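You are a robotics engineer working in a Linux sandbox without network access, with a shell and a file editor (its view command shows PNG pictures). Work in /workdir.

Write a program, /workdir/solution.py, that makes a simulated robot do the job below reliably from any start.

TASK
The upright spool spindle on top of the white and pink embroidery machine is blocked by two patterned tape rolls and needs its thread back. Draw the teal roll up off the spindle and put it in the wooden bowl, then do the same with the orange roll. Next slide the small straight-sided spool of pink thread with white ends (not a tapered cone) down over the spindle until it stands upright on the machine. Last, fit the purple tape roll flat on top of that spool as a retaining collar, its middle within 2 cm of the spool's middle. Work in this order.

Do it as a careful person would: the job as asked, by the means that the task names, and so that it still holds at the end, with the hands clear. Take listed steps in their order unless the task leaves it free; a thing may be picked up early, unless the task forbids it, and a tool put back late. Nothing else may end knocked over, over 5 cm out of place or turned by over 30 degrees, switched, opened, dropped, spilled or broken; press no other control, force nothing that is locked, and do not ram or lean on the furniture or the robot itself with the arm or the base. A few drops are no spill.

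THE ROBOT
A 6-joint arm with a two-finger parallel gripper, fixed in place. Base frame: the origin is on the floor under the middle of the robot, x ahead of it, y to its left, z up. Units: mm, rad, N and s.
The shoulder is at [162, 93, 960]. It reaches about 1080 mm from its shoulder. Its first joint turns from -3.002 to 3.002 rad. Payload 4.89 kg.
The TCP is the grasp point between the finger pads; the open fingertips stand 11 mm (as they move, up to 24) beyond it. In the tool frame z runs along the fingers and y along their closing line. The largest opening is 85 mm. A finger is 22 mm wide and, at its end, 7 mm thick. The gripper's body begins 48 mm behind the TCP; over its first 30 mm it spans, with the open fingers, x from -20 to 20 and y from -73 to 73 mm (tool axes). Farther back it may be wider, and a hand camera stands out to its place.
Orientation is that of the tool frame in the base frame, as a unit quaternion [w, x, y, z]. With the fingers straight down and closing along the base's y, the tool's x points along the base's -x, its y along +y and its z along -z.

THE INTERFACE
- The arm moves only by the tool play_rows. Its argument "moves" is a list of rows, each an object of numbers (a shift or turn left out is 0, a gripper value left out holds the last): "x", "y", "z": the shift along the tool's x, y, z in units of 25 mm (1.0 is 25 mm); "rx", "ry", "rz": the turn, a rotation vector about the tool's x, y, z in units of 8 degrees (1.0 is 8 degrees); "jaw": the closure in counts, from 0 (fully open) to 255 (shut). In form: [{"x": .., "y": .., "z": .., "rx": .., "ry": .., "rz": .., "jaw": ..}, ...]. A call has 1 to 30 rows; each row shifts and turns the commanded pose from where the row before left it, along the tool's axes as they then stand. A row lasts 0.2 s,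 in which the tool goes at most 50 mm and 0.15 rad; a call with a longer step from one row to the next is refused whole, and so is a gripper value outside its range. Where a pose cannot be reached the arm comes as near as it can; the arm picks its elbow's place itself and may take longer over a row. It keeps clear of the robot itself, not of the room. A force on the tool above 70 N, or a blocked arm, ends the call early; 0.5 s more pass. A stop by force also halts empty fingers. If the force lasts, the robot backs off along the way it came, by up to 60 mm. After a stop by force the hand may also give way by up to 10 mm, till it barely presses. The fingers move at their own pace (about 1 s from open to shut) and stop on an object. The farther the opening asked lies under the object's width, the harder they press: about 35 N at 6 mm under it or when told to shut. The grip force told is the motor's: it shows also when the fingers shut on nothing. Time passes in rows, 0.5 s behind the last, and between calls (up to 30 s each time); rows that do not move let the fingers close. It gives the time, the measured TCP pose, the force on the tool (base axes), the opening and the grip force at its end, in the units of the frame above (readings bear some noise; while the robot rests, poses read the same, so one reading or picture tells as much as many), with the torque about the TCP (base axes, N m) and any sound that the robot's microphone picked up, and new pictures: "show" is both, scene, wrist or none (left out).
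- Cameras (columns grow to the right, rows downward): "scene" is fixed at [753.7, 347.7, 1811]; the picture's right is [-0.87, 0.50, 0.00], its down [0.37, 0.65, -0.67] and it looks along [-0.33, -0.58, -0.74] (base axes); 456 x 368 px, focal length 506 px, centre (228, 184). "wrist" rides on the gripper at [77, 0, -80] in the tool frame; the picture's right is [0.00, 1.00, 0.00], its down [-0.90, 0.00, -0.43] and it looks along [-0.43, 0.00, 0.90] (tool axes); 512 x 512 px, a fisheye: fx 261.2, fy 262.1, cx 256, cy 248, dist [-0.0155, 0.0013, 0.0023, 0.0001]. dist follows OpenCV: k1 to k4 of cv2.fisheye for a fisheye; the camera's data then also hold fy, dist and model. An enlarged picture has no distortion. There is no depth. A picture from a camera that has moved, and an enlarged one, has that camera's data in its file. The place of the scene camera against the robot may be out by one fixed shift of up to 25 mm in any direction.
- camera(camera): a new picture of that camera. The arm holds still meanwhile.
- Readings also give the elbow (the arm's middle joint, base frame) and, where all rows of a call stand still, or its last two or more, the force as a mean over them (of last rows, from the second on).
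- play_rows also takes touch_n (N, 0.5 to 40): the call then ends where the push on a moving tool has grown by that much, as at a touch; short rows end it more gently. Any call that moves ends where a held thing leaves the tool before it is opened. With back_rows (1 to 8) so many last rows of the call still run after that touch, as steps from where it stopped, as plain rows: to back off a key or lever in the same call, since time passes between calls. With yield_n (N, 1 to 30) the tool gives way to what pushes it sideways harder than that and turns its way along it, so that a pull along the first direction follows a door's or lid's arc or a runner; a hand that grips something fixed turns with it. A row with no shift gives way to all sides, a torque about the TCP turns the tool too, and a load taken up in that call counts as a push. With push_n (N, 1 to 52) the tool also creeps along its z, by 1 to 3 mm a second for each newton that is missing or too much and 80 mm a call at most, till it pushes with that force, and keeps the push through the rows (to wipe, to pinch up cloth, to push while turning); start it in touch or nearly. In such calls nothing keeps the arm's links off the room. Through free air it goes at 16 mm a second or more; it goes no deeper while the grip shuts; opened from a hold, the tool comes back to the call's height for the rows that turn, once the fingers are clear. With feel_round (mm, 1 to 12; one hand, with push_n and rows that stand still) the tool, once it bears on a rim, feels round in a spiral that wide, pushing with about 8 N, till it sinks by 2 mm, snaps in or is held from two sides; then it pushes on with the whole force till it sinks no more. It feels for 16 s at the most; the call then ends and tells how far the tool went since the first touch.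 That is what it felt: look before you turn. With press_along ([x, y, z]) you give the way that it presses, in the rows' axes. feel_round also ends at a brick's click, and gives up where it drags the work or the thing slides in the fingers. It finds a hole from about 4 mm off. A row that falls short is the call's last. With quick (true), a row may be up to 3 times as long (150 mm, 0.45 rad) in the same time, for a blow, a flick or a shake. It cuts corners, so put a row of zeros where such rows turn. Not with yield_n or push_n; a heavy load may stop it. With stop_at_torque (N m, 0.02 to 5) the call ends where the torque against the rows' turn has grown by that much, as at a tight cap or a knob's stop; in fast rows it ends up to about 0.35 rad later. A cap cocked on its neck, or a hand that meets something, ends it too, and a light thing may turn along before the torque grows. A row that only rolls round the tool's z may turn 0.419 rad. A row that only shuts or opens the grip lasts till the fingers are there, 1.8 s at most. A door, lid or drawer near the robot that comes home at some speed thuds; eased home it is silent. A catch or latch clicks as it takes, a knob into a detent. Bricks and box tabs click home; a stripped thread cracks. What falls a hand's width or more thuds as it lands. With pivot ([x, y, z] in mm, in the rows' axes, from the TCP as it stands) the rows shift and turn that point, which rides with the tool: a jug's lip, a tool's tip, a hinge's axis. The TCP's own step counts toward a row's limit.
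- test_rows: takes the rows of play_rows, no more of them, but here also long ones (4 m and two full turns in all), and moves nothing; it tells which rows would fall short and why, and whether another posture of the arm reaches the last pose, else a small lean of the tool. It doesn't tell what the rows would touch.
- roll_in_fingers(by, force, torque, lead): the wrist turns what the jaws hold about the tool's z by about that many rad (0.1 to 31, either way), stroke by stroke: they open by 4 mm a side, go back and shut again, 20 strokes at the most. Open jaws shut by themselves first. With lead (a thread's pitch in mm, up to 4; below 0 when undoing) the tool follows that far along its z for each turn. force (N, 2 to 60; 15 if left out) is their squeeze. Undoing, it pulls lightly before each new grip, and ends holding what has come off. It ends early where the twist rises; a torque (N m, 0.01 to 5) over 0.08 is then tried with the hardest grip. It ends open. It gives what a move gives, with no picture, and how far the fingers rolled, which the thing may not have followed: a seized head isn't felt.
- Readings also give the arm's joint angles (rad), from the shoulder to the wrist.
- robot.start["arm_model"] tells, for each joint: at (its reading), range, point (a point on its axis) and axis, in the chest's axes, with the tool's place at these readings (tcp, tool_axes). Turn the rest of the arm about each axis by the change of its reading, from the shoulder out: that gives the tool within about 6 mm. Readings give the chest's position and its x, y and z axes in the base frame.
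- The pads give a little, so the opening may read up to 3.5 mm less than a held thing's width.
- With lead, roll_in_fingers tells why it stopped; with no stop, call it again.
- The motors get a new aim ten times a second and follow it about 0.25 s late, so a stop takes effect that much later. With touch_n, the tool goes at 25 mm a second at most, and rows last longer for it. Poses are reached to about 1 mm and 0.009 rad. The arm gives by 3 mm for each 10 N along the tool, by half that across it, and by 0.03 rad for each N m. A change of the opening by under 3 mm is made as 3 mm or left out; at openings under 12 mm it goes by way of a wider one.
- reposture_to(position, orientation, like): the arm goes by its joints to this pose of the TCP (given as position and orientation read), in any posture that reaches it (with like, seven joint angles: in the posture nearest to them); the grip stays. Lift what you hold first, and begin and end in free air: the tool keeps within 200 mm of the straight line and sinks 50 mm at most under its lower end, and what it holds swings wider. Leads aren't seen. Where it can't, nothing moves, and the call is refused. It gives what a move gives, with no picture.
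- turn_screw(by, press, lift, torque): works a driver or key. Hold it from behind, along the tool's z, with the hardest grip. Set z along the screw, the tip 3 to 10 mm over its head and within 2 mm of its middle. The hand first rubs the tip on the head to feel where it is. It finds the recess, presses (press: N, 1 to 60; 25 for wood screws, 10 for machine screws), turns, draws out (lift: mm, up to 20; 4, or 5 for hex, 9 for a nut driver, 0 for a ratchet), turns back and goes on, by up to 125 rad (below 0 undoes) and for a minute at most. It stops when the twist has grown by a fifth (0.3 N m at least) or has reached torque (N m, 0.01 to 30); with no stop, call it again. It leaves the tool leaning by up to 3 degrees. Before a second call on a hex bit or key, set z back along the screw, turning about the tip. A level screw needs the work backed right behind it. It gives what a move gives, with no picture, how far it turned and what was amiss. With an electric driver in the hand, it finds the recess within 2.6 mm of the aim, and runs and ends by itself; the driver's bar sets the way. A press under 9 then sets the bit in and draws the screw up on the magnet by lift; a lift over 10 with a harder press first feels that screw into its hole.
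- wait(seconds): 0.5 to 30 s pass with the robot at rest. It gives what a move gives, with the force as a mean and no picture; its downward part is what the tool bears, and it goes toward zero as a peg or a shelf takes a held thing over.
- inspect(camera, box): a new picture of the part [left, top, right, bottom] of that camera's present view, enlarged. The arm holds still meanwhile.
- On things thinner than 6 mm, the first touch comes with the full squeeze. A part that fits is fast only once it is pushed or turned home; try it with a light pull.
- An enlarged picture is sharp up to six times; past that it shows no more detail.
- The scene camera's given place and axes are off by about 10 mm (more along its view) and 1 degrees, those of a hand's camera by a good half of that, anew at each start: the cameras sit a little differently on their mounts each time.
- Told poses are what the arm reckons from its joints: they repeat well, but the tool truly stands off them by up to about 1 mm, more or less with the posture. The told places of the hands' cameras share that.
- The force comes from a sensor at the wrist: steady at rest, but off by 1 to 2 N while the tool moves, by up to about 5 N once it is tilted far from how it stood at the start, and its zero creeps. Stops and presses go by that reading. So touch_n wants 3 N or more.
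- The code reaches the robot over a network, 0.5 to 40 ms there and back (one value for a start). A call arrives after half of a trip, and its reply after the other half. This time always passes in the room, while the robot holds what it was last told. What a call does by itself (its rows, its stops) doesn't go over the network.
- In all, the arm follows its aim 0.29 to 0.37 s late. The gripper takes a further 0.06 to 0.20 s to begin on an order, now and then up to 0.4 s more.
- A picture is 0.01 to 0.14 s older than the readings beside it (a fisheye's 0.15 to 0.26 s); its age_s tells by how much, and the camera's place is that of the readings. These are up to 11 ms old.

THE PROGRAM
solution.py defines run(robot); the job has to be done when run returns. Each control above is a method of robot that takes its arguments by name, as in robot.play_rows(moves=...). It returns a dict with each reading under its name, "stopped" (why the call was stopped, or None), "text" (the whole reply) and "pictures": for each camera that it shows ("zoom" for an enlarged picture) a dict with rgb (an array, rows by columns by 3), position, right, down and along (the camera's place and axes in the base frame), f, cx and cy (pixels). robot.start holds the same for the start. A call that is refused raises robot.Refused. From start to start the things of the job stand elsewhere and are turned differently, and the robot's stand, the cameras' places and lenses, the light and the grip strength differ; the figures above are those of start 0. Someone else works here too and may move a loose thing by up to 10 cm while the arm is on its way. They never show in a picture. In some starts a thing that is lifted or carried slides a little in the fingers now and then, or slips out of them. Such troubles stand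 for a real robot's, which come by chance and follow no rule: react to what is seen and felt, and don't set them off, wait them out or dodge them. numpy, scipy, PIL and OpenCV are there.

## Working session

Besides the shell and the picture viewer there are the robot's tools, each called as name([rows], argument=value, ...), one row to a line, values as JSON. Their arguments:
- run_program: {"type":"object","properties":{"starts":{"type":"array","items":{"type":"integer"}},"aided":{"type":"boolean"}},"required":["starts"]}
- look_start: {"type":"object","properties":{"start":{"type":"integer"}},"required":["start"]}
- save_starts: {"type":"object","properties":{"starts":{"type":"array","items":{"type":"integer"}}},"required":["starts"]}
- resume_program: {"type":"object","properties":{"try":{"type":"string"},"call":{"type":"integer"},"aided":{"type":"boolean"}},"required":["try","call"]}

Start 0 reads:
time: 0.0
position: [363.8, -134.8, 1380.3]
orientation: [0.0, 0.0, 1.0, 0.001]
wrist_force: [0.0, 0.0, 0.0]
wrist_torque: [0.0, 0.0, 0.0]
opening: 85.3
grasp_force: 0.2
joint angles: [-0.833, -0.234, 0.0, 1.117, 0.881, 1.571, -0.833]
elbow: [-0.9, 76.9, 1372.9]
chest position: [-0.1, -0.1, 960.1]
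chest axes: [[1.0, 0.0004, 0.0], [-0.0004, 1.0, 0.0], [0.0, 0.0, 1.0]]
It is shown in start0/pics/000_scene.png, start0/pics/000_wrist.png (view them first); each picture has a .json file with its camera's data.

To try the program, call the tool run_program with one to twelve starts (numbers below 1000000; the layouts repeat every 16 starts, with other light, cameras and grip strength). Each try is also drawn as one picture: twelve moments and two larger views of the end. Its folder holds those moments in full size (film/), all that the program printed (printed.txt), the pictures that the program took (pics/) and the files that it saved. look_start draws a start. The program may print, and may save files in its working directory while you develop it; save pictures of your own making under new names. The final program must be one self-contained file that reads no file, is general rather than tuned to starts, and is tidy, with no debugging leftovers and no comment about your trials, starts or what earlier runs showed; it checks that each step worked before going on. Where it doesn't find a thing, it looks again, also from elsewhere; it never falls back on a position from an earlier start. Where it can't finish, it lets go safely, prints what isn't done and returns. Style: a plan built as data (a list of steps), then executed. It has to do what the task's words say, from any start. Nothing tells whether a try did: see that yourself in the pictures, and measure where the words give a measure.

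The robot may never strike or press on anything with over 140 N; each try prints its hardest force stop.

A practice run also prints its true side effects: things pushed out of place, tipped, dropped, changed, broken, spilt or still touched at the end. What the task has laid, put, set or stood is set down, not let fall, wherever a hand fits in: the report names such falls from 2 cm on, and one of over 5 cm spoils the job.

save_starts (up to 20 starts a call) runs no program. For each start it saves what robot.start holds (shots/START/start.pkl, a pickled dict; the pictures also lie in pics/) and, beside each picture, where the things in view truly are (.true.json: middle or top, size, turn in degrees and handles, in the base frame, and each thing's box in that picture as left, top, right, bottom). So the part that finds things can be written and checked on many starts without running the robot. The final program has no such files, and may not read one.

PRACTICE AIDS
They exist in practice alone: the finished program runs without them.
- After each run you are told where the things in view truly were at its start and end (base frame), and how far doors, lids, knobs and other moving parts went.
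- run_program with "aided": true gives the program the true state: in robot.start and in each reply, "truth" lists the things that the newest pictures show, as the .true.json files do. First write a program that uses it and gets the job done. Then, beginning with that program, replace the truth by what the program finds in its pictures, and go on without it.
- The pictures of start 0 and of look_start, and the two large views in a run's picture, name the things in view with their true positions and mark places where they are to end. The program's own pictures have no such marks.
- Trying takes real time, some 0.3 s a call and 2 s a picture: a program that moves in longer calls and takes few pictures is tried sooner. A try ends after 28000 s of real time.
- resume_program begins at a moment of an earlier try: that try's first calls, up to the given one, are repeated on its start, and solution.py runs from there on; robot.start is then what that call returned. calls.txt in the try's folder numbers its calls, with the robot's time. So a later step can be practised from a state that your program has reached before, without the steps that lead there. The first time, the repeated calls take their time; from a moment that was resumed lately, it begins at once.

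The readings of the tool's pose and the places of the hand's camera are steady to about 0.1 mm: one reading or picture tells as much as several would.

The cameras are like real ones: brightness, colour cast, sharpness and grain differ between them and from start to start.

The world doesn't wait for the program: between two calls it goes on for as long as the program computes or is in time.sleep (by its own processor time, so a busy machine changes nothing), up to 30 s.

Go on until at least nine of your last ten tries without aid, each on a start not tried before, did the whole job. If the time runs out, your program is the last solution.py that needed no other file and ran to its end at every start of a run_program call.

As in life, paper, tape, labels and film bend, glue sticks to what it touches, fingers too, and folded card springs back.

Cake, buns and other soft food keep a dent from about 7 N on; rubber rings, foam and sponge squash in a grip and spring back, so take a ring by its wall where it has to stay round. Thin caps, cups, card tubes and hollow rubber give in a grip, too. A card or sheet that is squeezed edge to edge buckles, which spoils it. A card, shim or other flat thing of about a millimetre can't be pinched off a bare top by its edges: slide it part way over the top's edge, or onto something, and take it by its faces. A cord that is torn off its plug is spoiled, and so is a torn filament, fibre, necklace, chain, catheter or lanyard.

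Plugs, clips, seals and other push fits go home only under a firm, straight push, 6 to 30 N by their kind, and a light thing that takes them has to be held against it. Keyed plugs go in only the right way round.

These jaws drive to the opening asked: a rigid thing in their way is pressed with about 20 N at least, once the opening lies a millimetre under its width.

```bash
cd /workdir; ls -laR . | head -50; cat start0/pics/*.json
```

```text
.:
total 16
drwxr-xr-x  4 agent agent 4096 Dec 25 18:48 .
drwxr-xr-x 22 root  root  4096 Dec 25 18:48 ..
drwxr-xr-x  2 agent agent 4096 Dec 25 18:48 pics
drwxr-xr-x  3 agent agent 4096 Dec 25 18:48 start0

./pics:
total 8
drwxr-xr-x 2 agent agent 4096 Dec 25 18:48 .
drwxr-xr-x 4 agent agent 4096 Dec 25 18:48 ..

./start0:
total 12
drwxr-xr-x 3 agent agent 4096 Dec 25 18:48 .
drwxr-xr-x 4 agent agent 4096 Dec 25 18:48 ..
drwxr-xr-x 2 agent agent 4096 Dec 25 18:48 pics

./start0/pics:
total 680
drwxr-xr-x 2 agent agent   4096 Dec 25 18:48 .
drwxr-xr-x 3 agent agent   4096 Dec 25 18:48 ..
-rw-r--r-- 1 agent agent    195 Jan  1  1970 000_scene.json
-rw-r--r-- 1 agent agent 308494 Jan  1  1970 000_scene.png
-rw-r--r-- 1 agent agent    268 Jan  1  1970 000_wrist.json
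-rw-r--r-- 1 agent agent 367403 Jan  1  1970 000_wrist.png
{"position": [753.7, 347.7, 1811.0], "right": [-0.8679, 0.4967, 0.0], "down": [0.3695, 0.6456, -0.6684], "along": [-0.332, -0.5801, -0.7438], "f": 505.5, "cx": 228.0, "cy": 184.0, "age_s": 0.093}{"position": [286.5, -134.3, 1459.5], "right": [-0.0011, 1.0, 0.0007], "down": [0.902, 0.0007, 0.4315], "along": [0.4315, 0.0012, -0.902], "f": 261.2, "cx": 256.0, "cy": 248.0, "fy": 262.1, "dist": [-0.0155, 0.0013, 0.0023, 0.0001], "model": "fisheye", "age_s": 0.252}
```

View /workdir/start0/pics/000_scene.png

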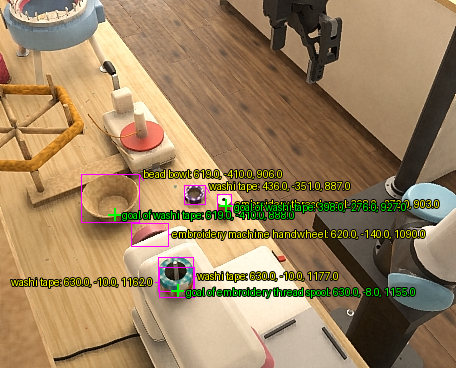

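View /workdir/start0/pics/000_wrist.png

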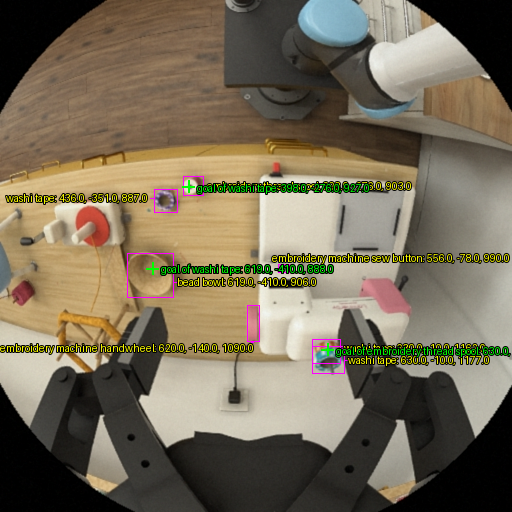

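save_starts(starts=[0,1,2,3,4,5,6,7,8,9,10,11,12,13,14,15])

```text
shots/0: start.pkl, pics/000_scene.true.json, pics/000_wrist.true.json
shots/1: start.pkl, pics/000_scene.true.json, pics/000_wrist.true.json
shots/2: start.pkl, pics/000_scene.true.json, pics/000_wrist.true.json
shots/3: start.pkl, pics/000_scene.true.json, pics/000_wrist.true.json
shots/4: start.pkl, pics/000_scene.true.json, pics/000_wrist.true.json
shots/5: start.pkl, pics/000_scene.true.json, pics/000_wrist.true.json
shots/6: start.pkl, pics/000_scene.true.json, pics/000_wrist.true.json
shots/7: start.pkl, pics/000_scene.true.json, pics/000_wrist.true.json
shots/8: start.pkl, pics/000_scene.true.json, pics/000_wrist.true.json
shots/9: start.pkl, pics/000_scene.true.json, pics/000_wrist.true.json
shots/10: start.pkl, pics/000_scene.true.json, pics/000_wrist.true.json
shots/11: start.pkl, pics/000_scene.true.json, pics/000_wrist.true.json
shots/12: start.pkl, pics/000_scene.true.json, pics/000_wrist.true.json
shots/13: start.pkl, pics/000_scene.true.json, pics/000_wrist.true.json
shots/14: start.pkl, pics/000_scene.true.json, pics/000_wrist.true.json
shots/15: start.pkl, pics/000_scene.true.json, pics/000_wrist.true.json
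```

```bash
cd /workdir; ls -R shots | head -30; cat shots/0/pics/*.true.json; nproc; free -g; python3 -c "import cv2, scipy, numpy; print(cv2.__version__, scipy.__version__, numpy.__version__)"; pip list 2>/dev/null
```

```text
shots:
0
1
10
11
12
13
14
15
2
3
4
5
6
7
8
9

shots/0:
pics
start.pkl

shots/0/pics:
000_scene.json
000_scene.png
000_scene.true.json
000_wrist.json
000_wrist.png
000_wrist.true.json

{"time_s": 0.0, "things": [{"name": "washi tape", "centre": [630.0, -10.0, 1177.0], "size": [50.0, 43.0, 15.0], "yaw": 90.0, "tilt": 0, "foot_top_z": [1170.0, 1185.0], "box": [158, 257, 193, 291]}, {"name": "bead bowl", "centre": [619.0, -410.0, 906.0], "size": [130.0, 124.0, 52.0], "yaw": -71.0, "tilt": 0, "foot_top_z": [880.0, 932.0], "box": [81, 174, 139, 222]}, {"name": "washi tape", "centre": [630.0, -10.0, 1162.0], "size": [50.0, 43.0, 15.0], "yaw": 90.0, "tilt": 0, "foot_top_z": [1155.0, 1170.0], "box": [159, 267, 194, 297]}, {"name": "embroidery thread spool", "centre": [398.0, -276.0, 903.0], "size": [33.0, 33.0, 46.0], "yaw": 3.0, "tilt": 0, "foot_top_z": [880.0, 926.0], "box": [217, 194, 231, 218]}, {"name": "embroidery machine spool pin", "top": [630.0, -8.0, 1155.0], "size": [36.0, 36.0], "yaw": -90.0}, {"name": "washi tape", "centre": [436.0, -351.0, 887.0], "size": [50.0, 43.0, 15.0], "yaw": 118.0, "tilt": 0, "foot_top_z": [880.0, 895.0], "box": [184, 185, 205, 204]}, {"name": "embroidery machine handwheel", "centre": [620.0, -140.0, 1090.0], "moves": "turns", "axis": [0.0, -1.0, 0.0], "pivot": [620.0, -138.0, 1090.0], "now": 0.0, "shut_open": [0.0, 360.0], "box": [131, 223, 168, 246]}, {"name": "embroidery machine sew button", "centre": [556.0, -78.0, 990.0], "handles": [[552.0, -78.0, 990.0]], "moves": "slides", "axis": [1.0, 0.0, 0.0], "now": -0.0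, "shut_open": [0.0, 4.0]}]}{"time_s": 0.0, "things": [{"name": "washi tape", "centre": [630.0, -10.0, 1177.0], "size": [50.0, 43.0, 15.0], "yaw": 90.0, "tilt": 0, "foot_top_z": [1170.0, 1185.0], "box": [312, 346, 344, 373]}, {"name": "bead bowl", "centre": [619.0, -410.0, 906.0], "size": [130.0, 124.0, 52.0], "yaw": -71.0, "tilt": 0, "foot_top_z": [880.0, 932.0], "box": [127, 253, 173, 297]}, {"name": "washi tape", "centre": [630.0, -10.0, 1162.0], "size": [50.0, 43.0, 15.0], "yaw": 90.0, "tilt": 0, "foot_top_z": [1155.0, 1170.0], "box": [312, 339, 340, 363]}, {"name": "embroidery thread spool", "centre": [398.0, -276.0, 903.0], "size": [33.0, 33.0, 46.0], "yaw": 3.0, "tilt": 0, "foot_top_z": [880.0, 926.0], "box": [183, 176, 203, 195]}, {"name": "embroidery machine spool pin", "top": [630.0, -8.0, 1155.0], "size": [36.0, 36.0], "yaw": -90.0}, {"name": "washi tape", "centre": [436.0, -351.0, 887.0], "size": [50.0, 43.0, 15.0], "yaw": 118.0, "tilt": 0, "foot_top_z": [880.0, 895.0], "box": [154, 189, 177, 212]}, {"name": "embroidery machine handwheel", "centre": [620.0, -140.0, 1090.0], "moves": "turns", "axis": [0.0, -1.0, 0.0], "pivot": [620.0, -138.0, 1090.0], "now": 0.0, "shut_open": [0.0, 360.0], "box": [247, 305, 259, 341]}, {"name": "embroidery machine sew button", "centre": [556.0, -78.0, 990.0], "handles": [[552.0, -78.0, 990.0]], "moves": "slides", "axis": [1.0, 0.0, 0.0], "now": -0.0, "shut_open": [0.0, 4.0], "box": [278, 264, 289, 272]}]}2
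               total        used        free      shared  buff/cache   available
Mem:               3           0           3           0           0           3
Swap:              0           0           0
4.12.0 1.16.1 2.3.5
```

```bash
cd /workdir; cat > show.py <<'E'
import pickle, json, numpy as np, cv2
for s in range(16):
    d=pickle.load(open(f'shots/{s}/start.pkl','rb'))
    if s==0:
        for k,v in d.items():
            if k!='pictures': print(k,':',v)
        print({k:(v if k!='rgb' else v.shape) for k,v in d['pictures']['wrist'].items()})
    print('---',s,d['position'],d['orientation'], d['pictures']['scene']['position'],d['pictures']['scene']['along'], d['pictures']['scene']['f'],d['pictures']['wrist']['f'])
    seen={}
    for c in ['scene','wrist']:
        for t in json.load(open(f'shots/{s}/pics/000_{c}.true.json'))['things']:
            key=(t['name'],tuple(t.get('centre',t.get('top'))))
            seen.setdefault(key,[t,''])[1]+=c[0]
    for k,(t,c) in sorted(seen.items()):
        if 'hand' in k[0] or 'button' in k[0]: continue
        print('   ',k,t.get('size'),t.get('yaw'),t.get('tilt'),t.get('foot_top_z'),c)
for c in ['scene','wrist']:
    for g in range(4):
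        ims=[pickle.load(open(f'shots/{s}/start.pkl','rb'))['pictures'][c]['rgb'] for s in range(4*g,4*g+4)]
        ims=[cv2.resize(i,None,fx=1.8 if c=='scene' else 1.5,fy=1.8 if c=='scene' else 1.5,interpolation=cv2.INTER_CUBIC) for i in ims]
        cv2.imwrite(f'/tmp/{c}{g}.png',np.vstack([np.hstack(ims[:2]),np.hstack(ims[2:])])[...,::-1])
E
python3 show.py
```

```text
stopped : None
text : time: 0.0
position: [363.8, -134.8, 1380.3]
orientation: [0.0, 0.0, 1.0, 0.001]
wrist_force: [0.0, 0.0, 0.0]
wrist_torque: [0.0, 0.0, 0.0]
opening: 85.3
grasp_force: 0.2
joint angles: [-0.833, -0.234, 0.0, 1.117, 0.881, 1.571, -0.833]
elbow: [-0.9, 76.9, 1372.9]
chest position: [-0.1, -0.1, 960.1]
chest axes: [[1.0, 0.0004, 0.0], [-0.0004, 1.0, 0.0], [0.0, 0.0, 1.0]]
time : 0.0
position : [363.8, -134.8, 1380.3]
orientation : [0.0, 0.0, 1.0, 0.001]
wrist_force : [0.0, 0.0, 0.0]
wrist_torque : [0.0, 0.0, 0.0]
opening : 85.3
grasp_force : 0.2
joint angles : [-0.833, -0.234, 0.0, 1.117, 0.881, 1.571, -0.833]
elbow : [-0.9, 76.9, 1372.9]
chest position : [-0.1, -0.1, 960.1]
chest axes : [[1.0, 0.0004, 0.0], [-0.0004, 1.0, 0.0], [0.0, 0.0, 1.0]]
arm_model : {'at': [-0.83305, -0.23353, 0.0, 1.11614, 0.88122, 1.57062, -0.83305], 'range': [[-2.96706, 2.96706], [-1.65806, 1.95477], [0.0, 0.0], [0.03491, 2.86234], [-1.15192, 4.76475], [-2.96706, 2.96706], [-3.05433, 3.05433]], 'point': [[60.0, 0.0, 0.0], [162.1, 92.8, 0.0], [162.1, 92.8, 0.0], [-1.0, 77.5, 413.5], [202.7, -146.5, 662.4], [296.7, -61.1, 662.4], [363.8, -135.0, 562.3]], 'axis': [[0.0, 0.0, 1.0], [0.7399, 0.6727, 0.0], [0.0, 0.0, 0.0], [0.7399, 0.6727, 0.0], [-0.7399, -0.6727, 0.0], [-0.6727, 0.7399, 0.0014], [-0.0008, 0.0011, -1.0]], 'slides': [False, False, False, False, False, False, False], 'tcp': [363.7, -134.8, 420.2],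 'tool_axes': [[-1.0, -0.0001, 0.0008], [-0.0001, 1.0, 0.0011], [-0.0008, 0.0011, -1.0]]}
{'position': array([ 286.5, -134.3, 1459.5]), 'right': array([-1.1e-03,  1.0e+00,  7.0e-04]), 'down': array([9.020e-01, 7.000e-04, 4.315e-01]), 'along': array([ 0.4315,  0.0012, -0.902 ]), 'f': 261.2, 'cx': 256.0, 'cy': 248.0, 'fy': 262.1, 'dist': array([-0.0155,  0.0013,  0.0023,  0.0001]), 'model': 'fisheye', 'age_s': 0.252, 'rgb': (512, 512, 3)}
--- 0 [363.8, -134.8, 1380.3] [0.0, 0.0, 1.0, 0.001] [ 753.7  347.7 1811. ] [-0.332  -0.5801 -0.7438] 505.5 261.2
    ('bead bowl', (619.0, -410.0, 906.0)) [130.0, 124.0, 52.0] -71.0 0 [880.0, 932.0] sw
    ('embroidery machine spool pin', (630.0, -8.0, 1155.0)) [36.0, 36.0] -90.0 None None sw
    ('embroidery thread spool', (398.0, -276.0, 903.0)) [33.0, 33.0, 46.0] 3.0 0 [880.0, 926.0] sw
    ('washi tape', (436.0, -351.0, 887.0)) [50.0, 43.0, 15.0] 118.0 0 [880.0, 895.0] sw
    ('washi tape', (630.0, -10.0, 1162.0)) [50.0, 43.0, 15.0] 90.0 0 [1155.0, 1170.0] sw
    ('washi tape', (630.0, -10.0, 1177.0)) [50.0, 43.0, 15.0] 90.0 0 [1170.0, 1185.0] sw
--- 1 [334.9, -196.1, 1409.7] [0.001, -0.001, 1.0, 0.0] [ -85.6 -631.8 1633.2] [ 0.7208  0.4987 -0.4814] 369.6 261.2
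    ('bead bowl', (726.0, -325.0, 906.0)) [130.0, 124.0, 52.0] 169.0 0 [880.0, 932.0] sw
    ('embroidery machine spool pin', (730.0, -8.0, 1155.0)) [36.0, 36.0] -90.0 None None sw
    ('embroidery thread spool', (463.0, -270.0, 903.0)) [33.0, 33.0, 46.0] 52.0 0 [880.0, 926.0] sw
    ('washi tape', (510.0, -396.0, 887.0)) [50.0, 43.0, 15.0] -149.0 0 [880.0, 895.0] sw
    ('washi tape', (730.0, -10.0, 1162.0)) [50.0, 43.0, 15.0] 90.0 0 [1155.0, 1170.0] sw
    ('washi tape', (730.0, -10.0, 1177.0)) [50.0, 43.0, 15.0] 90.0 0 [1170.0, 1185.0] sw
--- 2 [360.9, 142.7, 1381.0] [0.0, 0.0, 1.0, 0.0] [-163.7 -495.4 1672.3] [ 0.6995  0.4946 -0.5159] 378.4 261.2
    ('bead bowl', (511.0, -157.0, 906.0)) [130.0, 124.0, 52.0] 138.0 0 [880.0, 932.0] sw
    ('embroidery machine foot lever', (575.0, 220.0, 1057.0)) None None None None sw
    ('embroidery machine spool pin', (630.0, 42.0, 1155.0)) [36.0, 36.0] -90.0 None None sw
    ('embroidery thread spool', (379.0, -159.0, 903.0)) [33.0, 33.0, 46.0] 84.0 0 [880.0, 926.0] sw
    ('washi tape', (456.0, -301.0, 887.0)) [50.0, 43.0, 15.0] -132.0 0 [880.0, 895.0] sw
    ('washi tape', (630.0, 40.0, 1162.0)) [50.0, 43.0, 15.0] 90.0 0 [1155.0, 1170.0] sw
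    ('washi tape', (630.0, 40.0, 1177.0)) [50.0, 43.0, 15.0] 90.0 0 [1170.0, 1185.0] sw
--- 3 [372.4, -108.3, 1424.0] [0.0, 0.0, 1.0, 0.0] [ 228.   583.2 1729.1] [ 0.3624 -0.7527 -0.5496] 505.5 261.2
    ('bead bowl', (755.0, -317.0, 906.0)) [130.0, 124.0, 52.0] -94.0 0 [880.0, 932.0] sw
    ('embroidery machine spool pin', (630.0, 92.0, 1155.0)) [36.0, 36.0] -90.0 None None sw
    ('embroidery thread spool', (387.0, -192.0, 903.0)) [33.0, 33.0, 46.0] 73.0 0 [880.0, 926.0] sw
    ('washi tape', (389.0, -291.0, 887.0)) [50.0, 43.0, 15.0] -22.0 0 [880.0, 895.0] sw
    ('washi tape', (630.0, 90.0, 1162.0)) [50.0, 43.0, 15.0] 90.0 0 [1155.0, 1170.0] sw
    ('washi tape', (630.0, 90.0, 1177.0)) [50.0, 43.0, 15.0] 90.0 0 [1170.0, 1185.0] sw
--- 4 [321.9, -216.3, 1425.0] [0.0, 0.0, 1.0, 0.001] [ 500.5 -873.9 2131.9] [ 0.0059  0.6487 -0.761 ] 490.0 261.2
    ('bead bowl', (648.0, -92.0, 906.0)) [130.0, 124.0, 52.0] 173.0 0 [880.0, 932.0] sw
    ('embroidery machine spool pin', (730.0, 92.0, 1155.0)) [36.0, 36.0] -90.0 None None sw
    ('embroidery thread spool', (509.0, -121.0, 903.0)) [33.0, 33.0, 46.0] -128.0 0 [880.0, 926.0] sw
    ('washi tape', (470.0, -310.0, 887.0)) [50.0, 43.0, 15.0] -126.0 0 [880.0, 895.0] sw
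    ('washi tape', (730.0, 90.0, 1162.0)) [50.0, 43.0, 15.0] 90.0 0 [1155.0, 1170.0] sw
    ('washi tape', (730.0, 90.0, 1177.0)) [50.0, 43.0, 15.0] 90.0 0 [1170.0, 1185.0] sw
--- 5 [384.1, -50.3, 1380.5] [0.0, -0.001, 1.0, -0.001] [ 397.5  356.  1854.6] [ 0.1019 -0.6415 -0.7603] 505.5 261.2
    ('bead bowl', (586.0, -401.0, 906.0)) [130.0, 124.0, 52.0] 39.0 0 [880.0, 932.0] sw
    ('embroidery machine foot lever', (575.0, 170.0, 1057.0)) None None None None sw
    ('embroidery machine spool pin', (630.0, -8.0, 1155.0)) [36.0, 36.0] -90.0 None None sw
    ('embroidery thread spool', (444.0, -196.0, 903.0)) [33.0, 33.0, 46.0] -27.0 0 [880.0, 926.0] sw
    ('washi tape', (404.0, -374.0, 887.0)) [50.0, 43.0, 15.0] -45.0 0 [880.0, 895.0] sw
    ('washi tape', (630.0, -10.0, 1162.0)) [50.0, 43.0, 15.0] 90.0 0 [1155.0, 1170.0] sw
    ('washi tape', (630.0, -10.0, 1177.0)) [50.0, 43.0, 15.0] 90.0 0 [1170.0, 1185.0] sw
--- 6 [255.6, -290.9, 1418.6] [-0.001, -0.002, 1.0, -0.002] [ 463.3 -706.1 1858.1] [ 0.0452  0.7138 -0.6988] 388.4 261.2
    ('bead bowl', (778.0, -240.0, 906.0)) [130.0, 124.0, 52.0] 10.0 0 [880.0, 932.0] sw
    ('embroidery machine spool pin', (630.0, 92.0, 1155.0)) [36.0, 36.0] -90.0 None None sw
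    ('embroidery thread spool', (422.0, -115.0, 903.0)) [33.0, 33.0, 46.0] 111.0 0 [880.0, 926.0] sw
    ('washi tape', (412.0, -240.0, 887.0)) [50.0, 43.0, 15.0] 41.0 0 [880.0, 895.0] sw
    ('washi tape', (630.0, 90.0, 1162.0)) [50.0, 43.0, 15.0] 90.0 0 [1155.0, 1170.0] sw
    ('washi tape', (630.0, 90.0, 1177.0)) [50.0, 43.0, 15.0] 90.0 0 [1170.0, 1185.0] sw
--- 7 [367.7, 124.4, 1379.7] [-0.002, -0.001, 1.0, 0.0] [ -35.7 -486.8 1752.5] [ 0.6116  0.4867 -0.6238] 356.8 261.2
    ('bead bowl', (598.0, -220.0, 906.0)) [130.0, 124.0, 52.0] 21.0 0 [880.0, 932.0] sw
    ('embroidery machine foot lever', (575.0, 220.0, 1057.0)) None None None None sw
    ('embroidery machine spool pin', (630.0, 42.0, 1155.0)) [36.0, 36.0] -90.0 None None sw
    ('embroidery thread spool', (448.0, -232.0, 903.0)) [33.0, 33.0, 46.0] -134.0 0 [880.0, 926.0] sw
    ('washi tape', (456.0, -318.0, 887.0)) [50.0, 43.0, 15.0] -137.0 0 [880.0, 895.0] sw
    ('washi tape', (630.0, 40.0, 1162.0)) [50.0, 43.0, 15.0] 90.0 0 [1155.0, 1170.0] sw
    ('washi tape', (630.0, 40.0, 1177.0)) [50.0, 43.0, 15.0] 90.0 0 [1170.0, 1185.0] sw
--- 8 [385.1, -48.5, 1380.8] [0.0, -0.001, 1.0, 0.0] [ 365.7 -763.4 1896.2] [ 0.2474  0.6556 -0.7134] 394.2 261.2
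    ('bead bowl', (790.0, -407.0, 906.0)) [130.0, 124.0, 52.0] 167.0 0 [880.0, 932.0] sw
    ('embroidery machine spool pin', (730.0, -8.0, 1155.0)) [36.0, 36.0] -90.0 None None sw
    ('embroidery thread spool', (482.0, -240.0, 903.0)) [33.0, 33.0, 46.0] 144.0 0 [880.0, 926.0] sw
    ('washi tape', (534.0, -348.0, 887.0)) [50.0, 43.0, 15.0] 101.0 0 [880.0, 895.0] sw
    ('washi tape', (730.0, -10.0, 1162.0)) [50.0, 43.0, 15.0] 90.0 0 [1155.0, 1170.0] sw
    ('washi tape', (730.0, -10.0, 1177.0)) [50.0, 43.0, 15.0] 90.0 0 [1170.0, 1185.0] sw
--- 9 [388.1, -15.0, 1402.5] [0.0, -0.001, 1.0, 0.0] [-207.8 -526.9 1672.1] [ 0.7863  0.3678 -0.4965] 400.0 261.2
    ('bead bowl', (666.0, -331.0, 906.0)) [130.0, 124.0, 52.0] 26.0 0 [880.0, 932.0] sw
    ('embroidery machine foot lever', (575.0, 170.0, 1057.0)) None None None None sw
    ('embroidery machine spool pin', (630.0, -8.0, 1155.0)) [36.0, 36.0] -90.0 None None sw
    ('embroidery thread spool', (389.0, -268.0, 903.0)) [33.0, 33.0, 46.0] -16.0 0 [880.0, 926.0] sw
    ('washi tape', (460.0, -357.0, 887.0)) [50.0, 43.0, 15.0] 50.0 0 [880.0, 895.0] sw
    ('washi tape', (630.0, -10.0, 1162.0)) [50.0, 43.0, 15.0] 90.0 0 [1155.0, 1170.0] sw
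    ('washi tape', (630.0, -10.0, 1177.0)) [50.0, 43.0, 15.0] 90.0 0 [1170.0, 1185.0] sw
--- 10 [284.3, -263.7, 1416.7] [0.001, -0.001, 1.0, 0.0] [ 689.6  350.8 1900.7] [-0.2202 -0.5474 -0.8073] 424.5 261.2
    ('bead bowl', (650.0, -169.0, 906.0)) [130.0, 124.0, 52.0] 178.0 0 [880.0, 932.0] sw
    ('embroidery machine spool pin', (730.0, 92.0, 1155.0)) [36.0, 36.0] -90.0 None None sw
    ('embroidery thread spool', (456.0, -134.0, 903.0)) [33.0, 33.0, 46.0] -99.0 0 [880.0, 926.0] sw
    ('washi tape', (518.0, -324.0, 887.0)) [50.0, 43.0, 15.0] -176.0 0 [880.0, 895.0] sw
    ('washi tape', (730.0, 90.0, 1162.0)) [50.0, 43.0, 15.0] 90.0 0 [1155.0, 1170.0] sw
    ('washi tape', (730.0, 90.0, 1177.0)) [50.0, 43.0, 15.0] 90.0 0 [1170.0, 1185.0] sw
--- 11 [254.8, -374.1, 1380.8] [-0.001, -0.001, 1.0, 0.0] [ 667.8  287.3 1898.2] [-0.224  -0.5689 -0.7913] 465.8 261.2
    ('bead bowl', (657.0, -440.0, 906.0)) [130.0, 124.0, 52.0] -174.0 0 [880.0, 932.0] sw
    ('embroidery machine spool pin', (680.0, -8.0, 1155.0)) [36.0, 36.0] -90.0 None None sw
    ('embroidery thread spool', (452.0, -212.0, 903.0)) [33.0, 33.0, 46.0] -75.0 0 [880.0, 926.0] sw
    ('washi tape', (439.0, -422.0, 887.0)) [50.0, 43.0, 15.0] 113.0 0 [880.0, 895.0] sw
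    ('washi tape', (680.0, -10.0, 1162.0)) [50.0, 43.0, 15.0] 90.0 0 [1155.0, 1170.0] sw
    ('washi tape', (680.0, -10.0, 1177.0)) [50.0, 43.0, 15.0] 90.0 0 [1170.0, 1185.0] sw
--- 12 [265.6, -387.3, 1380.1] [0.0, 0.0, 1.0, 0.0] [  26.8 -770.3 2155.1] [ 0.4684  0.4641 -0.7518] 505.5 261.2
    ('bead bowl', (872.0, -334.0, 906.0)) [130.0, 124.0, 52.0] 150.0 0 [880.0, 932.0] sw
    ('embroidery machine spool pin', (680.0, -8.0, 1155.0)) [36.0, 36.0] -90.0 None None sw
    ('embroidery thread spool', (506.0, -194.0, 903.0)) [33.0, 33.0, 46.0] 124.0 0 [880.0, 926.0] sw
    ('washi tape', (471.0, -349.0, 887.0)) [50.0, 43.0, 15.0] -119.0 0 [880.0, 895.0] sw
    ('washi tape', (680.0, -10.0, 1162.0)) [50.0, 43.0, 15.0] 90.0 0 [1155.0, 1170.0] sw
    ('washi tape', (680.0, -10.0, 1177.0)) [50.0, 43.0, 15.0] 90.0 0 [1170.0, 1185.0] sw
--- 13 [376.9, -90.8, 1380.8] [0.0, 0.0, 1.0, 0.0] [ 754.3  312.1 1826.3] [-0.2535 -0.5391 -0.8032] 505.5 261.2
    ('bead bowl', (657.0, -320.0, 906.0)) [130.0, 124.0, 52.0] -168.0 0 [880.0, 932.0] sw
    ('embroidery machine spool pin', (730.0, -8.0, 1155.0)) [36.0, 36.0] -90.0 None None sw
    ('embroidery thread spool', (550.0, -267.0, 903.0)) [33.0, 33.0, 46.0] -8.0 0 [880.0, 926.0] sw
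    ('washi tape', (518.0, -344.0, 887.0)) [50.0, 43.0, 15.0] 155.0 0 [880.0, 895.0] sw
    ('washi tape', (730.0, -10.0, 1162.0)) [50.0, 43.0, 15.0] 90.0 0 [1155.0, 1170.0] sw
    ('washi tape', (730.0, -10.0, 1177.0)) [50.0, 43.0, 15.0] 90.0 0 [1170.0, 1185.0] sw
--- 14 [292.5, -255.0, 1380.8] [0.0, 0.001, 1.0, 0.0] [ 315.3  341.3 1906.7] [ 0.2412 -0.6181 -0.7482] 505.5 261.2
    ('bead bowl', (785.0, -392.0, 906.0)) [130.0, 124.0, 52.0] 110.0 0 [880.0, 932.0] sw
    ('embroidery machine spool pin', (680.0, -8.0, 1155.0)) [36.0, 36.0] -90.0 None None sw
    ('embroidery thread spool', (442.0, -274.0, 903.0)) [33.0, 33.0, 46.0] -170.0 0 [880.0, 926.0] sw
    ('washi tape', (505.0, -387.0, 887.0)) [50.0, 43.0, 15.0] -154.0 0 [880.0, 895.0] sw
    ('washi tape', (680.0, -10.0, 1162.0)) [50.0, 43.0, 15.0] 90.0 0 [1155.0, 1170.0] sw
    ('washi tape', (680.0, -10.0, 1177.0)) [50.0, 43.0, 15.0] 90.0 0 [1170.0, 1185.0] sw
--- 15 [330.7, -202.5, 1380.6] [0.0, 0.0, 1.0, 0.0] [ 501.5  391.  1941.2] [ 0.0452 -0.5753 -0.8167] 505.5 261.2
    ('bead bowl', (905.0, -302.0, 906.0)) [130.0, 124.0, 52.0] 175.0 0 [880.0, 932.0] sw
    ('embroidery machine spool pin', (680.0, 42.0, 1155.0)) [36.0, 36.0] -90.0 None None sw
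    ('embroidery thread spool', (462.0, -145.0, 903.0)) [33.0, 33.0, 46.0] 12.0 0 [880.0, 926.0] sw
    ('washi tape', (493.0, -375.0, 887.0)) [50.0, 43.0, 15.0] 87.0 0 [880.0, 895.0] sw
    ('washi tape', (680.0, 40.0, 1162.0)) [50.0, 43.0, 15.0] 90.0 0 [1155.0, 1170.0] sw
    ('washi tape', (680.0, 40.0, 1177.0)) [50.0, 43.0, 15.0] 90.0 0 [1170.0, 1185.0] sw
```

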